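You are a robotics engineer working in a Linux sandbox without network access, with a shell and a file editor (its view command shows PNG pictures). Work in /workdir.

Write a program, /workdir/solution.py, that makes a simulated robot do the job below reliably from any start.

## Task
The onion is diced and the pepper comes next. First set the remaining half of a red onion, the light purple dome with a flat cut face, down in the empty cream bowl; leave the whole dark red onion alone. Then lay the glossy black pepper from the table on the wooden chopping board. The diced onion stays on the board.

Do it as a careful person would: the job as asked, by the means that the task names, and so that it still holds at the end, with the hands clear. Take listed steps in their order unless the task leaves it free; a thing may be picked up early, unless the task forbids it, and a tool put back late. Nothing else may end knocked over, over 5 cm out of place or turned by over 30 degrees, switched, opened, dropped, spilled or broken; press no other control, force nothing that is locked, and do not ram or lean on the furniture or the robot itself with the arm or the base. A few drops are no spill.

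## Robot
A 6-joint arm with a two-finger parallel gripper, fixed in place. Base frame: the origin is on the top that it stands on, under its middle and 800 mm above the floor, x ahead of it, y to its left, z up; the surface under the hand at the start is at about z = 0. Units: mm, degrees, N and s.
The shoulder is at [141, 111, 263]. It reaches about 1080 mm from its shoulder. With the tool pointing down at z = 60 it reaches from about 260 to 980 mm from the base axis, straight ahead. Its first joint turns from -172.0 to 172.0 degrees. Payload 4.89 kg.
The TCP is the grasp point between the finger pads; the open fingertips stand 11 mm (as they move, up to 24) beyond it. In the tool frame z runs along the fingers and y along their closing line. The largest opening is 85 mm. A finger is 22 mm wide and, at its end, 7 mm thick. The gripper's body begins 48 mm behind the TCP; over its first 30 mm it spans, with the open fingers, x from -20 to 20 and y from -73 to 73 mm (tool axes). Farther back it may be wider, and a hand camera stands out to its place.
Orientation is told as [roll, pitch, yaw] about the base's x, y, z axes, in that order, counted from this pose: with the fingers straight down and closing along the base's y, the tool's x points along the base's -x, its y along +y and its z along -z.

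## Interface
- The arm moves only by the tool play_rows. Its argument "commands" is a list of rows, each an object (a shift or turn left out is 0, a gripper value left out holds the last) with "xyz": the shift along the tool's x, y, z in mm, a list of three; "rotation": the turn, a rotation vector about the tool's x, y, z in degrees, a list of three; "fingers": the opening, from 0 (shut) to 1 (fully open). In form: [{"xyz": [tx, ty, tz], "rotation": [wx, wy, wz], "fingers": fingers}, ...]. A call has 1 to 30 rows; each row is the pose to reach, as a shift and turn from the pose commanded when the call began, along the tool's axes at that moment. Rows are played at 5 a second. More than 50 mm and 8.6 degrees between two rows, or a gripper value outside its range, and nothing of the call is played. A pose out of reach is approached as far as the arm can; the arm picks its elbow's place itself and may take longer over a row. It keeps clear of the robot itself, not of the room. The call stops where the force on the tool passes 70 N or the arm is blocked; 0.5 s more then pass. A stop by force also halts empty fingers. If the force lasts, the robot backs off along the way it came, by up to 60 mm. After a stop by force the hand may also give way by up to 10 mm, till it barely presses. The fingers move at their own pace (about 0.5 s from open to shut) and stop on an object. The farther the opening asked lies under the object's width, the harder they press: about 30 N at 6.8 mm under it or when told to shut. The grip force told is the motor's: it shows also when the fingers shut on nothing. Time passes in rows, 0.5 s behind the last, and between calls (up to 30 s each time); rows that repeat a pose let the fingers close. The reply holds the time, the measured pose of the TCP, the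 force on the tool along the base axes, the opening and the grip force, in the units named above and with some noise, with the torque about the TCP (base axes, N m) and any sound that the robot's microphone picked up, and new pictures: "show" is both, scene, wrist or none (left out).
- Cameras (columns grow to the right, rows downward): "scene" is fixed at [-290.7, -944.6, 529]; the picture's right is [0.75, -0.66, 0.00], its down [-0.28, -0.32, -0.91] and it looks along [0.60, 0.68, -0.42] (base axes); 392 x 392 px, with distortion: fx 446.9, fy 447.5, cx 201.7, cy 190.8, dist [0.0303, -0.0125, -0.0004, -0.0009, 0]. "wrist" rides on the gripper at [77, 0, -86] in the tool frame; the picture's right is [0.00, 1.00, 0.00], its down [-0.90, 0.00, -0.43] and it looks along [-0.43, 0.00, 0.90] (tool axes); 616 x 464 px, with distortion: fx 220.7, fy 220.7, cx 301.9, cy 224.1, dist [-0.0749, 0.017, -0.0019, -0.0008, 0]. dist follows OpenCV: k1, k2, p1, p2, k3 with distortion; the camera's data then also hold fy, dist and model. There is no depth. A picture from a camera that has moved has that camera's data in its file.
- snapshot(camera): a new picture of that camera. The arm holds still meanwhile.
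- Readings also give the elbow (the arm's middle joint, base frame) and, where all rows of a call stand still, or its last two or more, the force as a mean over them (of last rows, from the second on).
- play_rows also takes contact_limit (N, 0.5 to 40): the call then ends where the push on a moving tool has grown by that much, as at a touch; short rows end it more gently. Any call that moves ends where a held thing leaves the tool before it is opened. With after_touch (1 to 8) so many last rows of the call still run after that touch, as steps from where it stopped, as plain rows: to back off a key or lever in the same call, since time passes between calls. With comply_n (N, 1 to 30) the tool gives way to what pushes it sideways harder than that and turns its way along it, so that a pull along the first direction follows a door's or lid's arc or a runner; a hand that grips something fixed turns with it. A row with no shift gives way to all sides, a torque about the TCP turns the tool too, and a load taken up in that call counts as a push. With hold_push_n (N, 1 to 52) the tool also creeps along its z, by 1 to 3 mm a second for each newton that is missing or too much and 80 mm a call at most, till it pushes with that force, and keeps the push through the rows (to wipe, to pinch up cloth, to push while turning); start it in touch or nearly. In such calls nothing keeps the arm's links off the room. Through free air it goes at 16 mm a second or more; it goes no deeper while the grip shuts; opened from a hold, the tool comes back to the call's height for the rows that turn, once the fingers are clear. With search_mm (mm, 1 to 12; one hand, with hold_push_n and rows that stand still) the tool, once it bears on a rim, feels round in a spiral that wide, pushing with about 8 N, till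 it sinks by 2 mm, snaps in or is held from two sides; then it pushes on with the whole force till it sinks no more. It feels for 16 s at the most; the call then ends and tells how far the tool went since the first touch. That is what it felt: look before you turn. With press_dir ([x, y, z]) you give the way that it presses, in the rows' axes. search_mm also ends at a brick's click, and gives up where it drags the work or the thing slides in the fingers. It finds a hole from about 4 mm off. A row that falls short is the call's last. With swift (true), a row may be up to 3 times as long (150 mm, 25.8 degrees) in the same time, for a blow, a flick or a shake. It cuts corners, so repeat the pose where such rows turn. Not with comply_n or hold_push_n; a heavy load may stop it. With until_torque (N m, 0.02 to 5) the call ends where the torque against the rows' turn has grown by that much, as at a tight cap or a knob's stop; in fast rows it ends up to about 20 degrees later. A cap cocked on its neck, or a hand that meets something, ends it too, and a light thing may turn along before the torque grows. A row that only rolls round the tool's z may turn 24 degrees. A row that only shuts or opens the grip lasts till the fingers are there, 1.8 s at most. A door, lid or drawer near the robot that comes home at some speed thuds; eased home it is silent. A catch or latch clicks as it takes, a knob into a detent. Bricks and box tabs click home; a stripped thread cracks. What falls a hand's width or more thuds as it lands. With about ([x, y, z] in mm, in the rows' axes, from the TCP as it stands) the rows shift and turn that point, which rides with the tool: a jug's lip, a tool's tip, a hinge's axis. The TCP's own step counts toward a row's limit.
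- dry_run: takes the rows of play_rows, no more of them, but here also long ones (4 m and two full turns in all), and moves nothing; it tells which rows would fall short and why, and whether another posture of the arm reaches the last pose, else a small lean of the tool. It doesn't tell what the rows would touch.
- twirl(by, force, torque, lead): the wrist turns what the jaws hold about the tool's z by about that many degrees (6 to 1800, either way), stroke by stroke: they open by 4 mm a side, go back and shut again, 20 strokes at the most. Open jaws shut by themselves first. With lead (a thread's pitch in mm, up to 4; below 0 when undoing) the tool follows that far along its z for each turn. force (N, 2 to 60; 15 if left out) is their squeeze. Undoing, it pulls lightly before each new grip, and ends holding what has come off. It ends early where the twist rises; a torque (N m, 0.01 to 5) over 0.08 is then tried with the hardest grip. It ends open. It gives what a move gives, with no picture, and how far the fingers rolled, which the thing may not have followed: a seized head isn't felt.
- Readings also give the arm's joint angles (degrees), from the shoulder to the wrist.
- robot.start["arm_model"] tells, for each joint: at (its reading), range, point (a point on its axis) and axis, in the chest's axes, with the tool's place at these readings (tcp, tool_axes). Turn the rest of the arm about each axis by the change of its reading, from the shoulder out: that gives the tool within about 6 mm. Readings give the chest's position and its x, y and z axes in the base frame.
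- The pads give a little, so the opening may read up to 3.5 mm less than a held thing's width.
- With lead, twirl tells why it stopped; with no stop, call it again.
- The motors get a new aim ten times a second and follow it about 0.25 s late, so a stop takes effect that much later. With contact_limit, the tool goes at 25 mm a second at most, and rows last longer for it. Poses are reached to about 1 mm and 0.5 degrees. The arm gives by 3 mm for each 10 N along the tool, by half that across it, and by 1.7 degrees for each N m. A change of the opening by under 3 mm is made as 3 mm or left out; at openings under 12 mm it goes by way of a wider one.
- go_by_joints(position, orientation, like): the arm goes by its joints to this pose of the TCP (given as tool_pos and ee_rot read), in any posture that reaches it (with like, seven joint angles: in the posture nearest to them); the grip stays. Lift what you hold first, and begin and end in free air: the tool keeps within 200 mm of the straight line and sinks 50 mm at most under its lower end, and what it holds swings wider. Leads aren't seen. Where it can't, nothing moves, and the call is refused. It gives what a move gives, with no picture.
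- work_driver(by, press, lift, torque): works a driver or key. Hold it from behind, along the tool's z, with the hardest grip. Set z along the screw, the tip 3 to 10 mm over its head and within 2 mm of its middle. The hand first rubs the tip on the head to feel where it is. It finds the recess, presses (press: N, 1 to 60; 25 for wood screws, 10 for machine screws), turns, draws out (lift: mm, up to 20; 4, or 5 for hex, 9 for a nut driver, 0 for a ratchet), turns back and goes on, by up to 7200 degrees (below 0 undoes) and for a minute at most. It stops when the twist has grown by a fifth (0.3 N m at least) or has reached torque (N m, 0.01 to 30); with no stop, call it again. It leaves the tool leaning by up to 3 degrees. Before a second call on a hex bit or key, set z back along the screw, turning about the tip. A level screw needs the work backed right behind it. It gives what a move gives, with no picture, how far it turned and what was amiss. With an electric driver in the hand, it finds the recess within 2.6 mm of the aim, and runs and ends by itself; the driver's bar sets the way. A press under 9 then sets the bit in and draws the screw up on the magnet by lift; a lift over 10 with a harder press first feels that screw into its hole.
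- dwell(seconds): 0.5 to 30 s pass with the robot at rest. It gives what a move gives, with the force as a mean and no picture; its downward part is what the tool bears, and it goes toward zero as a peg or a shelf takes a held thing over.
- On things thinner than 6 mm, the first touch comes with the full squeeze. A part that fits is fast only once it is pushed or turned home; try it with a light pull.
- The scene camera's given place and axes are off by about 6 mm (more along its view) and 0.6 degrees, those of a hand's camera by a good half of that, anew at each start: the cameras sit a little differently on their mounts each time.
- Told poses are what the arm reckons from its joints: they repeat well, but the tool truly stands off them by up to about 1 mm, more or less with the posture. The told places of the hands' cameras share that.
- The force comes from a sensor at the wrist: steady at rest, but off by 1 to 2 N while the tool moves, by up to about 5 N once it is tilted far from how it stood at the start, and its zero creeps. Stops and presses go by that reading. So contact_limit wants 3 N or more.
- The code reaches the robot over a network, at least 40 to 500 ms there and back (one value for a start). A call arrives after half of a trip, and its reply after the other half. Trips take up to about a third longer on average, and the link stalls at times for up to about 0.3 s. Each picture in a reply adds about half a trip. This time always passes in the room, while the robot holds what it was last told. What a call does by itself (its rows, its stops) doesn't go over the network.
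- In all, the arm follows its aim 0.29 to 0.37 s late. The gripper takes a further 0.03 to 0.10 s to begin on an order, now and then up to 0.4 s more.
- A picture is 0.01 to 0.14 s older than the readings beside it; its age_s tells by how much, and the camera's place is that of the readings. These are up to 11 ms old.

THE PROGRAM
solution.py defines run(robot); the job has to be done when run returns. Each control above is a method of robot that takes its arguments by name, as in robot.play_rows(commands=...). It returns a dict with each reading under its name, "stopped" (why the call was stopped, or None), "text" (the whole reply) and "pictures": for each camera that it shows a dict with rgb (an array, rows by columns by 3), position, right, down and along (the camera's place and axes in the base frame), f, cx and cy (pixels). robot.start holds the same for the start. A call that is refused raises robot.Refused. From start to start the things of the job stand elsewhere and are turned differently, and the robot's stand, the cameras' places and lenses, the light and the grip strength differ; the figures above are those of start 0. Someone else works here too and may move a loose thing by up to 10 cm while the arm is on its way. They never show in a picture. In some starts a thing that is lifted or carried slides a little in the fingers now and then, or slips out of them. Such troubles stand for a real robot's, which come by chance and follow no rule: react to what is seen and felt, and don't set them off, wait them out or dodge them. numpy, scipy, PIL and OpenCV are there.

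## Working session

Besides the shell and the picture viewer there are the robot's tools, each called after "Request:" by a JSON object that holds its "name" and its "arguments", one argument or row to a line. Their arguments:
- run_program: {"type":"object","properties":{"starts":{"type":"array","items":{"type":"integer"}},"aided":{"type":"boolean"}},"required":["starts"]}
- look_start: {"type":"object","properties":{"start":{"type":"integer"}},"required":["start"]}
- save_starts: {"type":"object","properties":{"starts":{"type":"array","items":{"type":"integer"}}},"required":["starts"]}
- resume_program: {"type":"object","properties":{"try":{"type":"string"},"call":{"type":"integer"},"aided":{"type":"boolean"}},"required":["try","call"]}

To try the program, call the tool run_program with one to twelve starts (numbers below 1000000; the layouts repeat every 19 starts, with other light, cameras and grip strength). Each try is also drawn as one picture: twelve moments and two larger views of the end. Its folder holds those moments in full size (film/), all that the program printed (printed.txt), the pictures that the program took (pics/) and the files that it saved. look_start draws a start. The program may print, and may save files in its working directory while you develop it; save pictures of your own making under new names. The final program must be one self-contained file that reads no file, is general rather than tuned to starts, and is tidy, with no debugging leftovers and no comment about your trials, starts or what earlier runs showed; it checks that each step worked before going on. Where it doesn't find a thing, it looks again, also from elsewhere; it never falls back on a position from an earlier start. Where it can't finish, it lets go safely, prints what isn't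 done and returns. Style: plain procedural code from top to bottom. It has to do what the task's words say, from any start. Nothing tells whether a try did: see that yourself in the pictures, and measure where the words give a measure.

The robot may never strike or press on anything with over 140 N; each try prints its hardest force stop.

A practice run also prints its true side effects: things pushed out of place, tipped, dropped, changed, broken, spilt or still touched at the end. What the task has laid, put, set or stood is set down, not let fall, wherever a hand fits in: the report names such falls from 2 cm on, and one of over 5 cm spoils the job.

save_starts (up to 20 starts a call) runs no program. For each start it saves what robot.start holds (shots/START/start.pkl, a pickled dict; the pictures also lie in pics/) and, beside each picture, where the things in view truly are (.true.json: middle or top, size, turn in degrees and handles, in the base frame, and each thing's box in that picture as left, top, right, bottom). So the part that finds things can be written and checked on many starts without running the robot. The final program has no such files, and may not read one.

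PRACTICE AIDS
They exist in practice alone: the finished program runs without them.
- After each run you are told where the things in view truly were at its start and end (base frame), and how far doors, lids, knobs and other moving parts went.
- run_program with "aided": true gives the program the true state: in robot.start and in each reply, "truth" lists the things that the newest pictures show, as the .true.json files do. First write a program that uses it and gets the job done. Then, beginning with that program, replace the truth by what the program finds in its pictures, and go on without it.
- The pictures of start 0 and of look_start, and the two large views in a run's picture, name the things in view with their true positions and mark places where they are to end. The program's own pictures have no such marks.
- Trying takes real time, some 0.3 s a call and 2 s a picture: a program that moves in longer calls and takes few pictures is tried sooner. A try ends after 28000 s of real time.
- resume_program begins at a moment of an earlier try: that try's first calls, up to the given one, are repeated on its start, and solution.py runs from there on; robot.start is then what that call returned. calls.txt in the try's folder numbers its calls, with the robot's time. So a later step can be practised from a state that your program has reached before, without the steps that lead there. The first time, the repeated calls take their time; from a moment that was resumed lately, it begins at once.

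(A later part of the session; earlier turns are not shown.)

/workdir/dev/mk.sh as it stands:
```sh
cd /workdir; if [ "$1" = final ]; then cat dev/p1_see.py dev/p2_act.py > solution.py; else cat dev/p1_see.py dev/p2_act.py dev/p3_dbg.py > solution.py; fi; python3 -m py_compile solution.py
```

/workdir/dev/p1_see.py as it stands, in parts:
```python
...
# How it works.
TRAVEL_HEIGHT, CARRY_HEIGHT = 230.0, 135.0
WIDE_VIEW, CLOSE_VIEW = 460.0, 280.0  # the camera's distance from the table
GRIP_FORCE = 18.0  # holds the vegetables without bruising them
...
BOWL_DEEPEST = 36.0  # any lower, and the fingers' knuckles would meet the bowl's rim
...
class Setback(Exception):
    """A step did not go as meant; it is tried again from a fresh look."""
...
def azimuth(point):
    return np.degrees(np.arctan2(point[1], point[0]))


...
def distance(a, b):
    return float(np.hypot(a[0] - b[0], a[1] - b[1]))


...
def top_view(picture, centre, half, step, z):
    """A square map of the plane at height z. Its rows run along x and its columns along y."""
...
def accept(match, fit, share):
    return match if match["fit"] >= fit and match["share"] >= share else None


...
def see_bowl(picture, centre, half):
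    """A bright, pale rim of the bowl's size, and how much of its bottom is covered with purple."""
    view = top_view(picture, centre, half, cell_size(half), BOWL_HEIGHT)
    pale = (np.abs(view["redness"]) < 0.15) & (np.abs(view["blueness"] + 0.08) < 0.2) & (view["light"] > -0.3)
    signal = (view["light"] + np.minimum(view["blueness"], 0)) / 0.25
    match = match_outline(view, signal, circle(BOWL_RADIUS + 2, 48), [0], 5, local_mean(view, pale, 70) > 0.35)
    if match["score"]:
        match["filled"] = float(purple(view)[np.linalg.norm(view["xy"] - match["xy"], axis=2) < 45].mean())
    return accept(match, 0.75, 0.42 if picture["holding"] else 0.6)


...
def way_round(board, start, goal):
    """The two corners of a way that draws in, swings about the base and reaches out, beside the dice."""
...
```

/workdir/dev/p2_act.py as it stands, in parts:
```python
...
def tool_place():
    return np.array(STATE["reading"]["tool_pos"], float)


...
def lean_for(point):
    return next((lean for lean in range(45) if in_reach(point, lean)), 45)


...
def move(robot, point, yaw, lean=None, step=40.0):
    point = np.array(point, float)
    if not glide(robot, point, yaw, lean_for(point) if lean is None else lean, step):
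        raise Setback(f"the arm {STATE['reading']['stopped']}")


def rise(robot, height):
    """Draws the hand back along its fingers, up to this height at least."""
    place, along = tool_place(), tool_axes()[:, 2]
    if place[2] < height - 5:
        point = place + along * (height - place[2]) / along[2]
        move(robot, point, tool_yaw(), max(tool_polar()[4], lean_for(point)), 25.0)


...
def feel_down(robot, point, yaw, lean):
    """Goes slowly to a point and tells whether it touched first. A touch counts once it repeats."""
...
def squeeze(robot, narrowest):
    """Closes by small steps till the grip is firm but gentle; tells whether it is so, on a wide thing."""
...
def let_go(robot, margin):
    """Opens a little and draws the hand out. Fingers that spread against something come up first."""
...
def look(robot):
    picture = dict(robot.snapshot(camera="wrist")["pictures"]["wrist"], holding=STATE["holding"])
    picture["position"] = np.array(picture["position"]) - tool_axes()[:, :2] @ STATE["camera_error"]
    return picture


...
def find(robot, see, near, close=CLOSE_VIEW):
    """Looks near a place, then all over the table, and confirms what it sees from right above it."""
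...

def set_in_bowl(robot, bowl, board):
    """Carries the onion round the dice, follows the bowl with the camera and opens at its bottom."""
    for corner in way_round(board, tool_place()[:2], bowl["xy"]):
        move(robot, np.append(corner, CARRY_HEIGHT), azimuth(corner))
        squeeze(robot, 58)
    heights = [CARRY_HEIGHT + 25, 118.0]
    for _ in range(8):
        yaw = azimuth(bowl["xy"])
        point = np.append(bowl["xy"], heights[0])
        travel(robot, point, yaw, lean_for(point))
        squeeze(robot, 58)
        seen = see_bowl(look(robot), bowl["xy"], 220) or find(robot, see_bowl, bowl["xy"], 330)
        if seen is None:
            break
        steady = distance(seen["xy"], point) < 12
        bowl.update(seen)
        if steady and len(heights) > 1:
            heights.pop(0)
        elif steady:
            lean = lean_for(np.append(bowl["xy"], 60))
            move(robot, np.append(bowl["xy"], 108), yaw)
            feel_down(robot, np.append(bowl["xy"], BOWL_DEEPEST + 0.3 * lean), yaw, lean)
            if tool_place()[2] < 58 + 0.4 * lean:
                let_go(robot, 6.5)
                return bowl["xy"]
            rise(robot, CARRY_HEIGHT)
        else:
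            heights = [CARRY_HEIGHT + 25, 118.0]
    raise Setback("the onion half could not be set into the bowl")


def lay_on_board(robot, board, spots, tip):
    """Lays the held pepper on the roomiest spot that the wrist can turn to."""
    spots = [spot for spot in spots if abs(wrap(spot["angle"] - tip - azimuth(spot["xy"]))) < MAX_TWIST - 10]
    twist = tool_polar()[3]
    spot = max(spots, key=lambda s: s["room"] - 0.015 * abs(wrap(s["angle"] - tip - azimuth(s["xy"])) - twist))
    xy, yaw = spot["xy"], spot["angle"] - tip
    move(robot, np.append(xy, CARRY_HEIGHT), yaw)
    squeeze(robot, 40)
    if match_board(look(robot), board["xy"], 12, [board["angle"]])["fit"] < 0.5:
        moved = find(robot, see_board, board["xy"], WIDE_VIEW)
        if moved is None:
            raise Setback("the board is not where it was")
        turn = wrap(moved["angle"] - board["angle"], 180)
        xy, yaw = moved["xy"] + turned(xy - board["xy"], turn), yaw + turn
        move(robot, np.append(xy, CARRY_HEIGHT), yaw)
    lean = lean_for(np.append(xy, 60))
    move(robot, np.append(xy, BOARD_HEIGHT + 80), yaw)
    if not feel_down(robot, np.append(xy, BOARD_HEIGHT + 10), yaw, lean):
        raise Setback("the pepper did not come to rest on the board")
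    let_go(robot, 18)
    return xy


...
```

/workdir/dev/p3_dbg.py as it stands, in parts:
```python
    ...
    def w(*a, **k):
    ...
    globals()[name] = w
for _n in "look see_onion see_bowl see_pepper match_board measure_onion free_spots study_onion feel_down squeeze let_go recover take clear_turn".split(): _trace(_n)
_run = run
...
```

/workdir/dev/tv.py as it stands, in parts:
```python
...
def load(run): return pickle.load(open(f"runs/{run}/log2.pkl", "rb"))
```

```bash
cd /workdir; grep -E "^(feel_down|squeeze|take|study|let_go|clear|recover)|RAISED" runs/020_start67/trace.txt | sed -E 's/clear_turn.*->/clear_turn/' | cut -c1-140 | head -28
```

```text
study_onion [[694.4 347.5]] -> {xy=[696.0 347.5] floor=2.11 angle=130 upturned=False} | t194 [746.4 284.0 116.2] w85.0 g0.2 F[0.00 0.10 -0.4
clear_turn -35 
feel_down [[696.0 347.5 -7.9] 95.0 0] -> True | t204 [695.9 347.3 10.7] w85.0 g0.0 F[0.00 -0.50 0.30]
squeeze [63] -> True | t211 [695.5 347.1 19.2] w76.6 g19.6 F[0.00 -0.30 2.60]
squeeze [57] -> True | t213 [695.7 347.3 133.9] w75.9 g13.7 F[0.10 0.00 -2.00]
take [onion [63 85.5]] -> None | t213 [695.7 347.3 133.9] w75.9 g13.7 F[0.10 0.00 -2.00]
recover [] -> None | t219 [684.9 341.3 154.0] w84.0 g0.0 F[0.20 0.40 -0.40]
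study_onion [[676.1 338.4]] -> {xy=[684.1 341.4] floor=2.04 angle=70 upturned=False} | t233 [722.6 407.6 116.3] w84.0 g0.0 F[0.80 0.10 -0.30
clear_turn 0 
feel_down [[684.1 341.4 -8.0] 70.0 0] -> True | t241 [684.1 341.5 10.9] w84.0 g0.2 F[-0.60 0.00 2.50]
squeeze [63] -> True | t247 [684.0 341.4 18.6] w74.5 g19.9 F[0.20 -0.50 3.7]
squeeze [57] -> True | t250 [683.7 341.9 134.1] w73.5 g13.3 F[0.00 -0.30 -2.30]
take [onion [63 78.0]] -> None | t250 [683.7 341.9 134.1] w73.5 g13.3 F[0.00 -0.30 -2.30]
squeeze [58] -> True | t252 [670.7 335.5 135.1] w73.5 g13.9 F[0.70 -0.30 -1.80]
squeeze [58] -> True | t253 [650.3 374.1 135.0] w73.5 g13.8 F[0.70 -0.50 -1.60]
squeeze [58] -> True | t255 [784.9 451.9 160.2] w73.5 g14.2 F[-0.10 -0.30 -1.70]
squeeze [58] -> True | t258 [785.2 451.9 117.9] w72.1 g19.9 F[0.20 -0.20 -1.40]
feel_down [[785.2 451.7 36.0] 29.9 0] -> False | t264 [785.4 451.6 37.8] w72.1 g20.3 F[2.30 -1.40 2.80]
let_go [6.5] -> None | t270 [785.1 451.4 133.3] w85.0 g0.0 F[0.20 -0.30 -0.50]
feel_down [[650.1 -182.3 28.0] 45.0 0] -> False | t300 [649.4 -181.5 27.8] w85.0 g0.0 F[0.10 -0.30 0.10]
squeeze [44] -> True | t308 [650.2 -182.2 28.9] w58.8 g14.0 F[0.30 -1.40 2.40]
squeeze [38] -> True | t310 [649.8 -182.1 133.9] w58.8 g14.2 F[0.10 -0.10 -1.40]
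take [pepper [44 70]] -> None | t310 [649.8 -182.1 133.9] w58.8 g14.2 F[0.10 -0.10 -1.40]
squeeze [40] -> True | t313 [616.6 -21.5 134.8] w58.8 g14.4 F[0.00 -0.70 -1.40]
feel_down [[617.4 -21.0 28.0] 329.8 0] -> True | t318 [618.2 -21.2 46.6] w58.1 g12.8 F[0.00 -0.50 -1.30]
let_go [18] -> None | t323 [617.9 -21.0 135.6] w85.0 g0.0 F[0.10 -0.30 -0.60]
recover [] -> None | t334 [673.1 -25.8 214.2] w85.0 g0.0 F[0.00 -0.60 -0.20]
```

```bash
cd /workdir; grep -E "^match_board|^free" runs/020_start67/trace.txt | cut -c1-130; cat > /tmp/d.py <<'EOF'
import sys, pickle; sys.path.insert(0,"dev")
from p1_see import *
A = pickle.load(open("runs/019_start67/log2.pkl","rb")); B = pickle.load(open("runs/020_start67/log2.pkl","rb"))
print(len(B))
ims=[]
for p in (A[1]["pic"], B[1]["pic"], B[int(sys.argv[1])]["pic"], B[-3]["pic"]):
    v = top_view(p, [647,73], 245, 1.0, 20)
    ims.append(np.nan_to_num(v["rgb"])[::-1,::-1,::-1].clip(0,255).astype(np.uint8))
cv2.imwrite("/tmp/a.png", np.vstack([np.hstack(ims[:2]), np.hstack(ims[2:])]))
EOF
python3 /tmp/d.py $(grep -E "^match_board" runs/020_start67/trace.txt | sed -n 4p | sed -E 's/.*pic([0-9]+).*/\1/')
```

```text
match_board [pic0 [780.1 447.4] 450 [0 2 4 6]] -> {xy=[888.1 487.4] angle=134 fit=0.57 share=0.93} 
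match_board [pic1 [743.2 346.5] 450 [0 2 4 6]] -> {xy=[651.2 78.5] angle=44 fit=1.00 share=0.55} 
match_board [pic2 [410.0 710.1] 450 [0 2 4 6]] -> {xy=[90.0 966.1] angle=44 fit=0.33 share=1.00} 
match_board [pic3 [321.4 383.0] 450 [0 2 4 6]] -> {xy=[645.4 83.0] angle=42 fit=1.00 share=0.75} 
match_board [pic4 [645.4 83.0] 180 [0 2 4 6]] -> {xy=[655.4 73.0] angle=42 fit=1.00 share=0.97} 
match_board [pic25 [655.4 73.0] 450 [0 2 4 6]] -> {xy=[647.4 73.0] angle=42 fit=1.00 share=0.95} 
match_board [pic26 [647.4 73.0] 180 [0 2 4 6]] -> {xy=[649.4 75.0] angle=42 fit=0.99 share=0.97} 
free_spots [{xy=[649.4 75.0] angle=42 fit=0.99 share=0.97}] -> {xy=[617.4 -21.0] angle=330 room=28.2} 
match_board [pic31 [649.4 75.0] 12 [42]] -> {xy=[647.4 69.0] angle=42 fit=1.00 share=0.12} 
match_board [pic32 [649.4 75.0] 450 [0 2 4 6]] -> {xy=[649.4 75.0] angle=42 fit=0.99 share=0.97} 
match_board [pic33 [649.4 75.0] 180 [0 2 4 6]] -> {xy=[647.4 77.0] angle=42 fit=0.99 share=0.95} 
36
```

View /tmp/a.png

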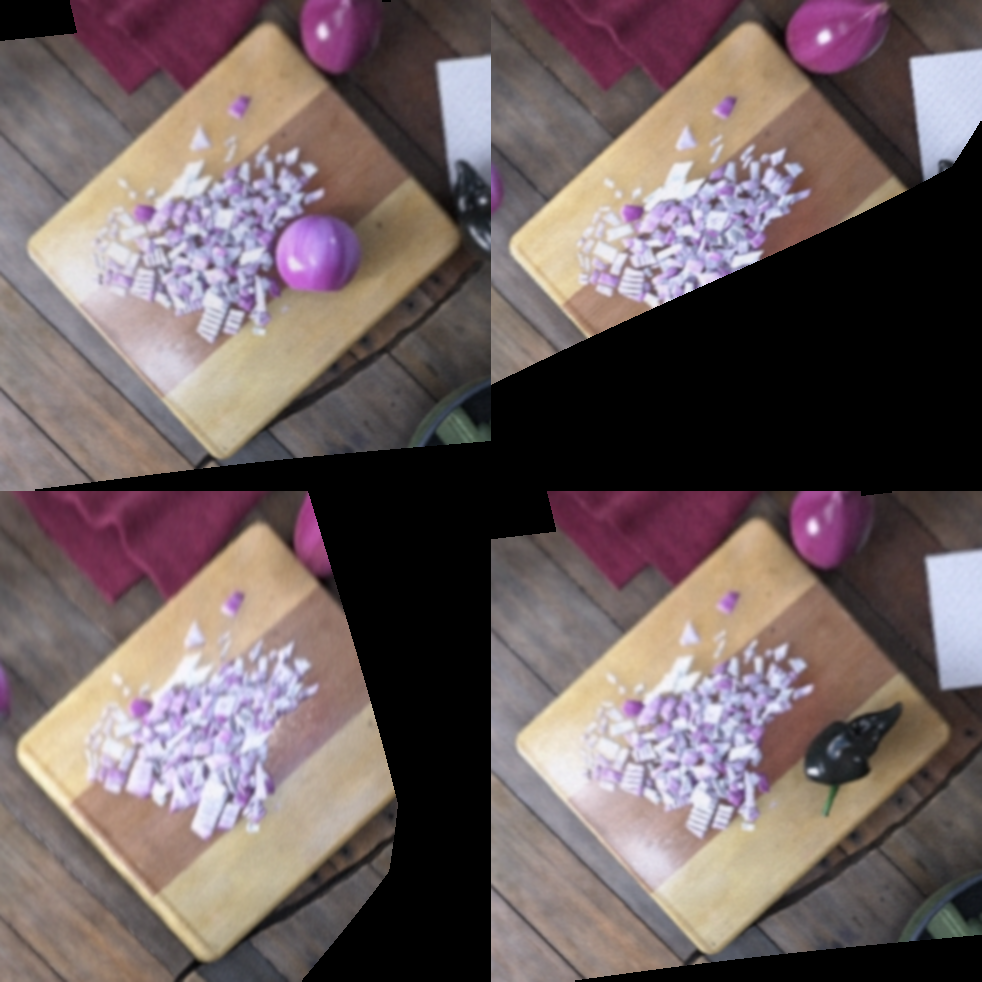

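```bash
cd /workdir; cat > /tmp/d.py <<'EOF'
import sys, pickle; sys.path.insert(0,"dev")
from p1_see import *
A = pickle.load(open("runs/019_start67/log2.pkl","rb")); B = pickle.load(open("runs/020_start67/log2.pkl","rb"))
ims=[]
for p in (A[1]["pic"], B[26]["pic"]):
    v = top_view(p, [660,100], 150, 0.4, 22)
    ims.append(np.nan_to_num(v["rgb"])[::-1,::-1,::-1].clip(0,255).astype(np.uint8))
cv2.imwrite("/tmp/a.png", np.hstack(ims))
EOF
python3 /tmp/d.py; tail -3 runs/020_start67/printed.txt; ls runs/020_start67
```

```text
Looking again: the onion slipped out of the fingers.
Done: the onion half is in the bowl and the pepper lies on the board.
calls.txt
film
film.png
log2.pkl
pics
printed.txt
solution.py
trace.txt
```

View /tmp/a.png

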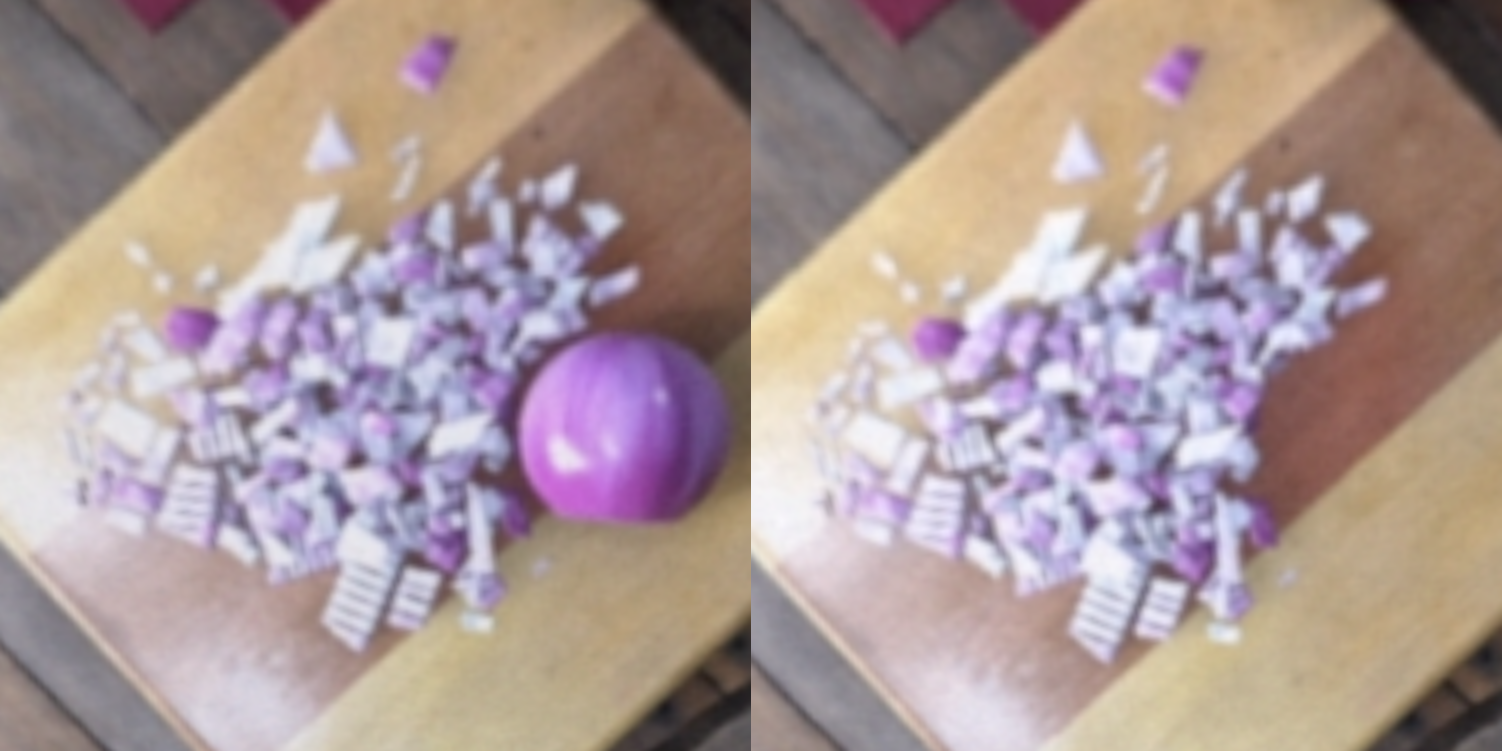

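```bash
cd /workdir; cat > /tmp/d.py <<'EOF'
import sys, pickle; sys.path.insert(0,"dev")
from p1_see import *
A = pickle.load(open("runs/019_start67/log2.pkl","rb")); B = pickle.load(open("runs/020_start67/log2.pkl","rb"))
def m(p): return np.nan_to_num(top_view(p, [650,80], 200, 0.8, 22)["rgb"])[::-1,::-1,::-1].clip(0,255).astype(np.float32).copy()
def diff(a, b):
    ga, gb = (cv2.cvtColor(x, cv2.COLOR_BGR2GRAY) for x in (a, b))
    mask = np.zeros(ga.shape, np.uint8); mask[120:380, 60:280] = 1
    W = np.eye(3, dtype=np.float32); _, W = cv2.findTransformECC(cv2.GaussianBlur(ga,(0,0),5), cv2.GaussianBlur(gb,(0,0),5), W, cv2.MOTION_HOMOGRAPHY, (3,100,1e-6), mask)
    _, W = cv2.findTransformECC(ga, gb, W, cv2.MOTION_HOMOGRAPHY, (3,100,1e-6), mask)
    b2 = cv2.warpPerspective(b, W, ga.shape[::-1], flags=cv2.INTER_LINEAR | cv2.WARP_INVERSE_MAP)
    return (128 + 2.5 * (b2 * a[mask>0].mean() / b2[mask>0].mean() - a)).clip(0,255)
a, b, c = m(A[1]["pic"]), m(B[26]["pic"]), m(B[33]["pic"])
cv2.imwrite("/tmp/a.png", np.hstack([diff(a, b), diff(b, c), c]).astype(np.uint8))
EOF
python3 /tmp/d.py
```

```text
(no output)
```

View /tmp/a.png

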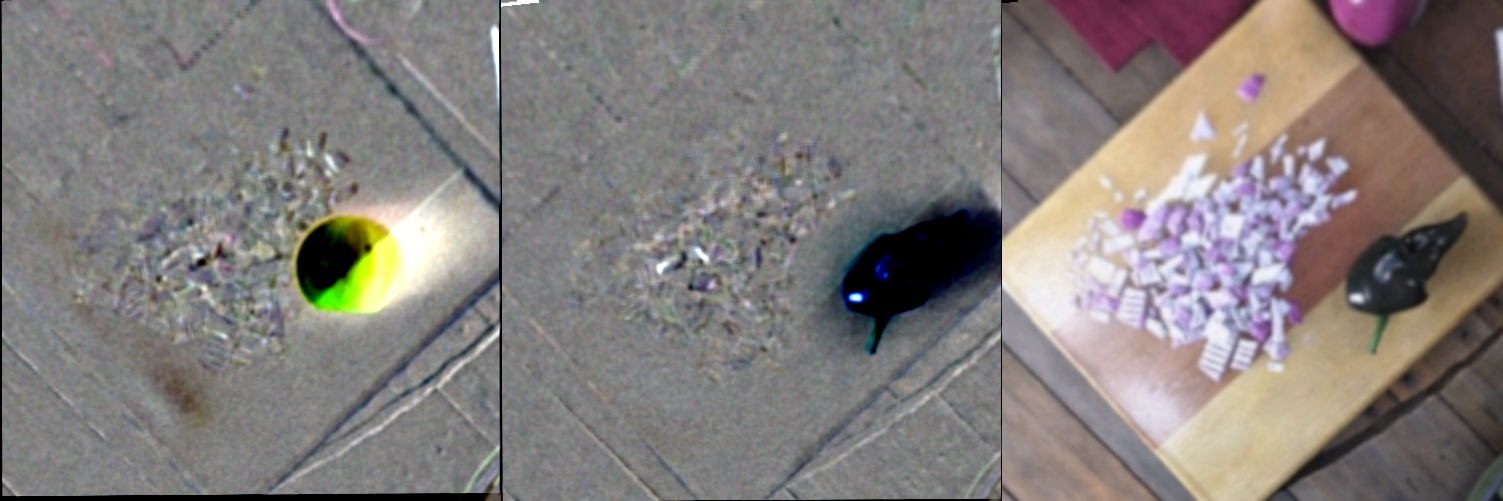

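```bash
cd /workdir; sed -i 's/recover take clear_turn/recover take clear_turn set_opening/' dev/p3_dbg.py; cat dev/p1_see.py dev/p2_act.py dev/p3_dbg.py dev/p4_drop.py > solution.py; echo "ONION_AT=[('rim',70),('rim',90),('rim',110)]; PEPPER_AT=[]" >> solution.py
cat > dev/grips.py <<'EOF'
import re, sys
for d in sys.argv[1:]:
    print("==", d); row = []
    for l in open(d + "/trace.txt"):
        m = re.match(r"set_opening \[([\d.]+)\].* w([\d.]+) g([-\d.]+)", l)
        if m and float(m[3]) > 1: row.append(f"{m[1]}>{m[2]}:{m[3]}")
        if l.startswith("clear_turn"): row.append("turn" + l.split("->")[1].strip())
        if l.startswith("drop"): row.append("FORCED")
        m = re.match(r"feel_down.*\| t\d+ \[\S+ \S+ (\S+)\]", l)
        if m: row.append("z" + m[1])
        if "RAISED" in l: row.append("!" + l.split("RAISED")[1].strip()[:22])
        if l.startswith(("let_go", "recover")) and row: print("  ", *row); row = []
EOF
```

```text
(no output)
```

Request:
{"name": "run_program", "arguments": {
  "starts": [70,71,72,73,74]
}}

```text
start 70: the program ran to its end; ended at 131 s after 84 calls; force stops 0; side effects: none; picture: runs/021_start70/film.png
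truly, at the start (base frame, mm): onion half middle [398.0, -449.0, 38.0], turned 131.0 degrees; cereal bowl middle [746.0, -73.0, 34.0], turned -17.0 degrees; poblano pepper middle [299.0, -591.0, 26.0], turned -179.0 degrees; chopping board top [459.0, -406.0, 18.0], turned -180.0 degrees; onion piece middle [412.0, -378.0, 31.0], turned 179.0 degrees; onion piece middle [444.0, -400.0, 35.0], turned 180.0 degrees; onion piece middle [401.0, -369.0, 27.0], turned -178.0 degrees; onion piece middle [446.0, -422.0, 31.0], turned 180.0 degrees; onion piece middle [415.0, -387.0, 24.0], turned 176.0 degrees; onion piece middle [407.0, -394.0, 21.0], turned -180.0 degrees; onion piece middle [437.0, -404.0, 28.0], turned -179.0 degrees; onion piece middle [453.0, -471.0, 28.0], turned 179.0 degrees; onion piece middle [427.0, -406.0, 21.0], turned -180.0 degrees; onion piece middle [464.0, -451.0, 31.0], turned 158.0 degrees; onion piece middle [443.0, -486.0, 21.0], turned -180.0 degrees; onion piece middle [438.0, -385.0, 26.0], turned -172.0 degrees
truly, at the end (base frame, mm): onion half middle [745.0, -75.0, 27.0], turned -96.0 degrees; cereal bowl middle [746.0, -74.0, 34.0], turned -18.0 degrees; poblano pepper middle [298.0, -591.0, 26.0], turned -179.0 degrees; chopping board top [459.0, -406.0, 18.0], turned -180.0 degrees; wooden spoon middle [1070.0, -60.0, 8.0], turned 180.0 degrees; silicone spatula middle [1070.0, 40.0, 7.0], turned -180.0 degrees; onion piece middle [566.0, -297.0, 19.0], turned -57.0 degrees; onion piece middle [568.0, -311.0, 20.0], turned 5.0 degrees; onion piece middle [572.0, -326.0, 19.0], turned 10.0 degrees; onion piece middle [561.0, -320.0, 20.0], turned -128.0 degrees; onion piece middle [541.0, -308.0, 20.0], turned -43.0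 degrees; onion piece middle [573.0, -338.0, 19.0], turned 48.0 degrees; onion piece middle [588.0, -360.0, 20.0], turned -180.0 degrees; onion piece middle [560.0, -336.0, 20.0], turned -123.0 degrees; onion piece middle [545.0, -331.0, 20.0], turned 121.0 degrees; kitchen scale tare button middle [1140.0, -174.0, 19.0], slid to -0.0 (shut 0.0, open 2.0)
truly, parts that move: kitchen scale tare button slides from 0 (shut) to 2 (open) mm: -0 at the start, -0 to -0 on the way, -0 at the end
forced rim 70
Looking again: the onion slipped out of the fingers.
Done: the onion half is in the bowl and the pepper lies on the board.

start 71: the program ran to its end; ended at 123 s after 77 calls; force stops 0; side effects: prep bowl was pushed out of place; picture: runs/021_start71/film.png
truly, at the start (base frame, mm): onion half middle [398.0, -399.0, 38.0], turned 131.0 degrees; cereal bowl middle [877.0, -266.0, 34.0], turned -173.0 degrees; poblano pepper middle [217.0, -624.0, 25.0], turned -133.0 degrees; chopping board top [459.0, -356.0, 18.0], turned -180.0 degrees; celery stick middle [117.0, -368.0, 38.0], turned 178.0 degrees; enamel bowl middle [106.0, -371.0, 49.0], turned -180.0 degrees; celery stick middle [103.0, -416.0, 8.0], turned -179.0 degrees; celery stick middle [98.0, -388.0, 8.0], turned 179.0 degrees; celery stick middle [106.0, -320.0, 8.0], turned 178.0 degrees; onion piece middle [412.0, -328.0, 31.0], turned 179.0 degrees; onion piece middle [407.0, -344.0, 21.0], turned -180.0 degrees; onion piece middle [444.0, -350.0, 35.0], turned 180.0 degrees; onion piece middle [443.0, -436.0, 21.0], turned -180.0 degrees; onion piece middle [416.0, -318.0, 22.0], turned -180.0 degrees; onion piece middle [432.0, -311.0, 30.0], turned -175.0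 degrees; onion piece middle [468.0, -364.0, 31.0], turned 180.0 degrees
truly, at the end (base frame, mm): onion half middle [922.0, -243.0, 37.0], turned 75.0 degrees; cereal bowl middle [923.0, -242.0, 34.0], turned -173.0 degrees; poblano pepper middle [217.0, -624.0, 25.0], turned -133.0 degrees; chopping board top [459.0, -356.0, 18.0], turned -180.0 degrees; kitchen scale tare button middle [1140.0, -124.0, 19.0], slid to -0.0 (shut 0.0, open 2.0); kitchen scale middle [1195.0, -210.0, 9.0], turned 180.0 degrees; wooden spoon middle [1070.0, -10.0, 8.0], turned 180.0 degrees; silicone spatula middle [1070.0, 90.0, 7.0], turned -180.0 degrees; red towel middle [758.0, -560.0, 7.0], its own corners [[612.0, -422.0, 3.0], [655.0, -377.0, 4.0], [626.0, -700.0, 3.0], [635.0, -748.0, 5.0]], 53% lying open; enamel mug middle [1210.0, -530.0, 40.0], turned -40.0 degrees
truly, parts that move: kitchen scale tare button slides from 0 (shut) to 2 (open) mm: -0 at the start, -0 to -0 on the way, -0 at the end
forced rim 90
Looking again: the onion slipped out of the fingers.
Done: the onion half is in the bowl and the pepper lies on the board.

start 72: the program ran to its end; ended at 179 s after 95 calls; force stops 0; side effects: none; picture: runs/021_start72/film.png
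truly, at the start (base frame, mm): onion half middle [448.0, -399.0, 38.0], turned 131.0 degrees; cereal bowl middle [884.0, -258.0, 34.0], turned -126.0 degrees; poblano pepper middle [243.0, -594.0, 25.0], turned -4.0 degrees; chopping board top [509.0, -356.0, 18.0], turned -180.0 degrees; onion piece middle [518.0, -330.0, 38.0], turned -179.0 degrees; onion piece middle [529.0, -330.0, 36.0], turned 177.0 degrees; onion piece middle [494.0, -350.0, 35.0], turned 180.0 degrees; onion piece middle [506.0, -310.0, 36.0], turned 178.0 degrees; onion piece middle [524.0, -309.0, 36.0], turned 178.0 degrees; onion piece middle [485.0, -327.0, 35.0], turned -174.0 degrees; onion piece middle [528.0, -372.0, 33.0], turned -175.0 degrees; onion piece middle [539.0, -380.0, 34.0], turned -177.0 degrees; onion piece middle [518.0, -364.0, 31.0], turned 180.0 degrees; onion piece middle [539.0, -357.0, 32.0], turned -178.0 degrees; onion piece middle [515.0, -325.0, 32.0], turned -178.0 degrees; onion piece middle [501.0, -356.0, 31.0], turned 180.0 degrees
truly, at the end (base frame, mm): onion half middle [884.0, -259.0, 37.0], turned 96.0 degrees; cereal bowl middle [884.0, -258.0, 34.0], turned -126.0 degrees; poblano pepper middle [243.0, -594.0, 25.0], turned -4.0 degrees; chopping board top [509.0, -356.0, 18.0], turned -180.0 degrees; wooden spoon middle [1120.0, -10.0, 8.0], turned 180.0 degrees; red towel middle [808.0, -560.0, 7.0], its own corners [[662.0, -422.0, 3.0], [705.0, -377.0, 4.0], [676.0, -700.0, 3.0], [685.0, -748.0, 5.0]], 53% lying open; kitchen scale middle [1245.0, -210.0, 9.0], turned 180.0 degrees; onion piece middle [613.0, -394.0, 21.0], turned 180.0 degrees; onion piece middle [595.0, -364.0, 23.0], turned 180.0 degrees; onion piece middle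 [608.0, -449.0, 21.0], turned 180.0 degrees; silicone spatula middle [1120.0, 90.0, 7.0], turned -180.0 degrees
truly, parts that move: kitchen scale tare button slides from 0 (shut) to 2 (open) mm: -0 at the start, -0 to -0 on the way, -0 at the end
Looking again: the onion half has been moved.
forced rim 110
Looking again: the onion slipped out of the fingers.
Done: the onion half is in the bowl and the pepper lies on the board.

start 73: the program ran to its end; ended at 138 s after 81 calls; force stops 0; side effects: none; picture: runs/021_start73/film.png
truly, at the start (base frame, mm): onion half middle [498.0, -400.0, 38.0], turned 131.0 degrees; cereal bowl middle [881.0, 14.0, 34.0], turned 158.0 degrees; poblano pepper middle [262.0, -668.0, 25.0], turned -56.0 degrees; chopping board top [559.0, -356.0, 18.0], turned 180.0 degrees; onion piece middle [636.0, -222.0, 21.0], turned -164.0 degrees; onion piece middle [614.0, -230.0, 20.0], turned 125.0 degrees; onion piece middle [631.0, -232.0, 20.0], turned 65.0 degrees; onion piece middle [619.0, -241.0, 20.0], turned -41.0 degrees; onion piece middle [592.0, -246.0, 23.0], turned 180.0 degrees; onion piece middle [596.0, -249.0, 23.0], turned 180.0 degrees; onion piece middle [574.0, -256.0, 31.0], turned 180.0 degrees; onion piece middle [637.0, -247.0, 19.0], turned 139.0 degrees; onion piece middle [577.0, -257.0, 27.0], turned 180.0 degrees; onion piece middle [599.0, -254.0, 23.0], turned 180.0 degrees; onion piece middle [574.0, -256.0, 21.0], turned 180.0 degrees; onion piece middle [603.0, -259.0, 23.0], turned 180.0 degrees
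truly, at the end (base frame, mm): onion half middle [882.0, 11.0, 37.0], turned 110.0 degrees; cereal bowl middle [881.0, 14.0, 34.0], turned 158.0 degrees; poblano pepper middle [262.0, -668.0, 25.0], turned -56.0 degrees; chopping board top [559.0, -356.0, 18.0], turned 180.0 degrees; silicone spatula middle [1170.0, 90.0, 7.0], turned 180.0 degrees; wooden spoon middle [1170.0, -10.0, 8.0], turned 180.0 degrees; kitchen scale tare button middle [1240.0, -125.0, 19.0], slid to -0.0 (shut 0.0, open 2.0)
truly, parts that move: kitchen scale tare button slides from 0 (shut) to 2 (open) mm: -0 at the start, -0 to -0 on the way, -0 at the end
forced rim 110
Looking again: the onion slipped out of the fingers.
Done: the onion half is in the bowl and the pepper lies on the board.

start 74: the program ran to its end; ended at 173 s after 105 calls; force stops 0; side effects: prep bowl was pushed out of place; picture: runs/021_start74/film.png
truly, at the start (base frame, mm): onion half middle [398.0, -449.0, 38.0], turned 131.0 degrees; cereal bowl middle [813.0, -286.0, 34.0], turned 21.0 degrees; poblano pepper middle [187.0, -674.0, 25.0], turned -138.0 degrees; chopping board top [459.0, -406.0, 18.0], turned -180.0 degrees; onion piece middle [552.0, -284.0, 20.0], turned -155.0 degrees; onion piece middle [531.0, -282.0, 20.0], turned 65.0 degrees; onion piece middle [514.0, -280.0, 20.0], turned 125.0 degrees; onion piece middle [537.0, -296.0, 19.0], turned 139.0 degrees; onion piece middle [519.0, -290.0, 20.0], turned -41.0 degrees; onion piece middle [557.0, -300.0, 19.0], turned 147.0 degrees; onion piece middle [568.0, -311.0, 20.0], turned 5.0 degrees; onion piece middle [541.0, -308.0, 20.0], turned -43.0 degrees; onion piece middle [492.0, -296.0,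 23.0], turned -180.0 degrees; onion piece middle [496.0, -298.0, 23.0], turned -180.0 degrees; onion piece middle [500.0, -303.0, 23.0], turned -180.0 degrees; onion piece middle [523.0, -310.0, 21.0], turned 180.0 degrees
truly, at the end (base frame, mm): onion half middle [820.0, -230.0, 37.0], turned 74.0 degrees; cereal bowl middle [821.0, -229.0, 34.0], turned 19.0 degrees; poblano pepper middle [187.0, -674.0, 25.0], turned -138.0 degrees; chopping board top [459.0, -406.0, 18.0], turned 180.0 degrees; wooden spoon middle [1070.0, -60.0, 8.0], turned 180.0 degrees; kitchen scale tare button middle [1140.0, -174.0, 19.0], slid to -0.0 (shut 0.0, open 2.0); onion piece middle [560.0, -336.0, 20.0], turned -123.0 degrees; kitchen scale middle [1195.0, -260.0, 9.0], turned 180.0 degrees; onion piece middle [541.0, -308.0, 20.0], turned -43.0 degrees; silicone spatula middle [1070.0, 40.0, 7.0], turned -180.0 degrees; onion piece middle [545.0, -331.0, 20.0], turned 121.0 degrees; onion piece middle [551.0, -356.0, 21.0], turned -180.0 degrees; onion piece middle [547.0, -382.0, 22.0], turned 180.0 degrees; onion piece middle [543.0, -382.0, 28.0], turned -180.0 degrees; onion piece middle [534.0, -365.0, 30.0], turned -176.0 degrees; onion piece middle [530.0, -336.0, 21.0], turned -180.0 degrees
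truly, parts that move: kitchen scale tare button slides from 0 (shut) to 2 (open) mm: -0 at the start, -0 to -0 on the way, -0 at the end
forced rim 70
Looking again: the onion slipped out of the fingers.
Looking again: the onion slipped out of the fingers.
Done: the onion half is in the bowl and the pepper lies on the board.
```

```bash
cd /workdir; sh dev/mk.sh; python3 dev/grips.py runs/021*
```

```text
== runs/021_start70
   turn0 z28.7 73.0>74.5:4.6 68.0>71.6:15.7 FORCED
   turn0 z10.9 73.0>74.8:10.1 69.9>73.6:15.5 z37.1
== runs/021_start71
   turn0 z29.0 73.0>75.6:7.3 68.9>73.6:17.2 FORCED
   turn0 z10.9 73.0>74.4:3.5 68.0>71.5:13.4 64.9>70.3:22.7 z36.6
== runs/021_start72
   turn0
   turn0 z29.1 73.0>74.5:3.0 68.0>71.7:11.8 64.9>71.1:14.9 FORCED
   turn-25 z11.2 76.0>78.5:7.5 72.0>77.2:14.9 68.9>76.2:19.6 z36.6
== runs/021_start73
   turn0 z29.2 73.0>75.2:6.9 68.7>73.6:16.3 FORCED
   turn-20 z11.1 76.0>78.4:7.7 72.0>76.4:15.6 z36.6
== runs/021_start74
   turn0 z28.7 73.0>75.3:7.4 68.9>73.2:20.7 FORCED
   turn0 z10.5 73.0>74.7:5.2 68.1>72.0:17.5
   turn0 z11.4 73.0>75.3:5.4 68.2>72.3:17.9 64.5>68.7:19.2 z44.7
```

```bash
cd /workdir; for s in 71 74; do grep -E "^(see_bowl|drop|study)" runs/021_start$s/trace.txt | sed -E 's/\[pic([0-9]+).*\] ->/\1/; s/\|.*//' | cut -c1-100; done; grep -h -A1 -E "^squeeze \[58\].* 11[78]\.[0-9]\]" runs/019*/trace.txt runs/021*/trace.txt runs/018*/trace.txt | grep see_bowl | sed -E 's/.*fit/fit/' | tr '\n' ' '
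```

```text
see_bowl 2 {xy=[875.4 -264.3] angle=0 fit=0.87 share=1.00 filled=0.00} 
see_bowl 3 {xy=[875.4 -267.3] angle=0 fit=1.00 share=1.00 filled=0.00} 
study_onion [[396.6 -392.2]] -> {xy=[398.5 -398.6] floor=19.3 angle=50 upturned=False} 
drop onion [ 789. -241.]
see_bowl 11 {xy=[920.4 -240.3] angle=0 fit=0.94 share=1.00 filled=0.00} 
see_bowl 12 {xy=[921.9 -243.3] angle=0 fit=0.99 share=1.00 filled=0.00} 
study_onion [[657.1 -188.8]] -> {xy=[661.0 -196.6] floor=3.0 angle=30 upturned=False} 
see_bowl 18 {xy=[921.9 -243.3] angle=0 fit=0.92 share=0.58 filled=0.00} 
see_bowl 19 {xy=[921.9 -241.5] angle=0 fit=0.96 share=0.52 filled=0.00} 
see_bowl 20 {xy=[922.0 -240.7] angle=0 fit=0.95 share=1.00 filled=0.62} 
see_bowl 21 {xy=[922.0 -242.2] angle=0 fit=1.00 share=1.00 filled=0.55} 
see_bowl 2 {xy=[811.9 -285.3] angle=0 fit=0.88 share=1.00 filled=0.00} 
see_bowl 3 {xy=[813.4 -285.3] angle=0 fit=1.00 share=1.00 filled=0.00} 
study_onion [[400.8 -443.2]] -> {xy=[399.0 -448.9] floor=21.6 angle=50 upturned=False} 
drop onion [ 747. -262.]
see_bowl 11 {xy=[819.4 -228.3] angle=0 fit=1.00 share=1.00 filled=0.00} 
see_bowl 12 {xy=[820.9 -228.3] angle=0 fit=1.00 share=1.00 filled=0.00} 
study_onion [[560.6 -182.2]] -> {xy=[560.2 -186.2] floor=6.2 angle=50 upturned=False} 
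see_bowl 18 {xy=[820.9 -228.3] angle=0 fit=1.00 share=1.00 filled=0.00} 
see_bowl 19 {xy=[820.9 -228.3] angle=0 fit=1.00 share=1.00 filled=0.00} 
study_onion [[602.7 -167.6]] -> {xy=[607.1 -169.9] floor=5.7 angle=350 upturned=False} 
see_bowl 25 {xy=[821.0 -228.3] angle=0 fit=1.00 share=0.56 filled=0.00} 
see_bowl 26 {xy=[821.0 -228.3] angle=0 fit=1.00 share=0.52 filled=0.00} 
see_bowl 27 {xy=[821.0 -228.3] angle=0 fit=1.00 share=1.00 filled=0.69} 
see_bowl 28 {xy=[821.0 -228.3] angle=0 fit=1.00 share=1.00 filled=0.57} 
fit=0.97 share=0.52 filled=0.00}  fit=1.00 share=0.50 filled=0.00}  fit=0.99 share=0.56 filled=0.00}  fit=0.98 share=0.60 filled=0.00}  fit=0.93 share=0.52 filled=0.00}  fit=0.77 share=0.52 filled=0.00}  fit=0.96 share=0.52 filled=0.00}  fit=1.00 share=0.50 filled=0.00}  fit=0.96 share=0.52 filled=0.00}  fit=1.00 share=0.50 filled=0.00}  fit=0.96 share=0.52 filled=0.00}  fit=1.00 share=0.52 filled=0.00}  fit=1.00 share=0.52 filled=0.00}  fit=1.00 share=0.52 filled=0.00}  fit=0.91 share=0.50 filled=0.00}  fit=0.99 share=0.50 filled=0.00}  fit=1.00 share=0.52 filled=0.00}  fit=0.86 share=0.50 filled=0.00}  
```

```bash
cd /workdir; python3 - <<'EOF'
s = open("dev/p1_see.py").read()
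s = s.replace('''    return accept(match, 0.75, 0.42 if picture["holding"] else 0.6)''', '''    return accept(match, 0.65, 0.42) if picture["holding"] else accept(match, 0.75, 0.6)''')
s = s.replace('''TRAVEL_HEIGHT, CARRY_HEIGHT = 230.0, 135.0
''', '''TRAVEL_HEIGHT, CARRY_HEIGHT, OVER_BOWL = 230.0, 135.0, 119.0  # the TCP's height
''')
open("dev/p1_see.py", "w").write(s)
s = open("dev/p2_act.py").read()
old = s[s.index("def set_in_bowl("):s.index("def lay_on_board(")]
new = '''def set_in_bowl(robot, bowl, board):
    """Carries the onion round the dice, checks the bowl's place from above and opens at its bottom."""
    for corner in way_round(board, tool_place()[:2], bowl["xy"]):
        move(robot, np.append(corner, CARRY_HEIGHT), azimuth(corner))
        squeeze(robot, 58)
    xy = bowl["xy"]
    for _ in range(6):
        yaw, lean = azimuth(xy), lean_for(np.append(xy, 60))
        move(robot, np.append(xy, OVER_BOWL + 0.5 * lean), yaw)
        squeeze(robot, 58)
        seen = see_bowl(look(robot), xy, 220)
        right_above = seen and distance(seen["xy"], xy) < 12
        seen = seen or find(robot, see_bowl, xy, 330)
        if not seen:
            break
        xy = seen["xy"]
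        if right_above:
            move(robot, np.append(xy, OVER_BOWL - 11), yaw)
            feel_down(robot, np.append(xy, BOWL_DEEPEST + 0.3 * lean), yaw, lean)
            if tool_place()[2] < 58 + 0.4 * lean:
                let_go(robot, 6.5)
                return xy
            rise(robot, CARRY_HEIGHT)
    raise Setback("the onion half could not be set into the bowl")


'''
s = s.replace(old, new)
open("dev/p2_act.py", "w").write(s)
EOF
sh dev/mk.sh final; wc -l solution.py; awk 'length > 120' solution.py; python3 -m pyflakes solution.py 2>&1 | head; grep -n -i -E "trace|debug|pickle|open\(|start [0-9]|trial" solution.py; sed -n 1,42p solution.py
```

```text
761 solution.py
python3.13: No module named pyflakes
"""Set the onion half down in the cream bowl, then lay the pepper on the chopping board.

Things are found with the wrist camera: each picture is flattened to a map of a level plane,
and the thing's outline is matched in that map. Lengths are in mm and angles in degrees.
"""
import cv2
import numpy as np
from scipy.optimize import least_squares
from scipy.spatial import cKDTree
from scipy.spatial.transform import Rotation

# The robot.
TOOL_DOWN = np.diag([-1.0, 1.0, -1.0])
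CAMERA = np.array([77.0, 0.0, -86.0])
FULL_OPENING = 85.0
JAWS = np.array([[-12.0, -50.0], [12.0, -50.0], [12.0, 50.0], [-12.0, 50.0]])  # the room that the open fingers take
KNUCKLES_HALF = np.array([20.0, 73.0])
MIN_REACH, MAX_REACH = 360.0, 1150.0
MAX_TWIST = 155.0  # of the hand's yaw away from the arm's direction

# How it works.
TRAVEL_HEIGHT, CARRY_HEIGHT, OVER_BOWL = 230.0, 135.0, 119.0  # the TCP's height
WIDE_VIEW, CLOSE_VIEW = 460.0, 280.0  # the camera's distance from the table
GRIP_FORCE = 18.0  # holds the vegetables without bruising them
TOUCH_FORCE = 4.0
DOME_GRASP, UPTURNED_GRASP, PEPPER_GRASP = 18.0, 28.0, 28.0  # the TCP's height above what they lie on
BOWL_DEEPEST = 36.0  # any lower, and the fingers' knuckles would meet the bowl's rim
ATTEMPTS, RETAKES = 14, 3  # in all, and of a thing that fell into its place

# The things.
ONION_RADII, ONION_HEIGHT = np.array([43.0, 40.5]), 41.0
ONION_CUT = 36.0  # from the dome's axis to its trimmed end
BOWL_RADIUS, BOWL_HEIGHT = 75.0, 68.0
BOARD_HALF, BOARD_HEIGHT = np.array([155.0, 174.0]), 18.0
PEPPER_MIDDLE = 26.0  # height of its widest outline
PEPPER_OUTLINE = np.array([  # round the point where it is taken, with its tip along x
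    [77, -24], [70, -16], [60, -8], [49, 0], [38, 11], [31, 20], [20, 26], [8, 29], [-5, 31], [-17, 30], [-27, 23],
    [-31, 11], [-28, -1], [-23, -11], [-16, -21], [-7, -28], [5, -30], [16, -27], [28, -28], [41, -28], [53, -30],
    [66, -30]], float)
PEPPER_STEM = np.array([-44.0, -14.0])

STATE = {}
```

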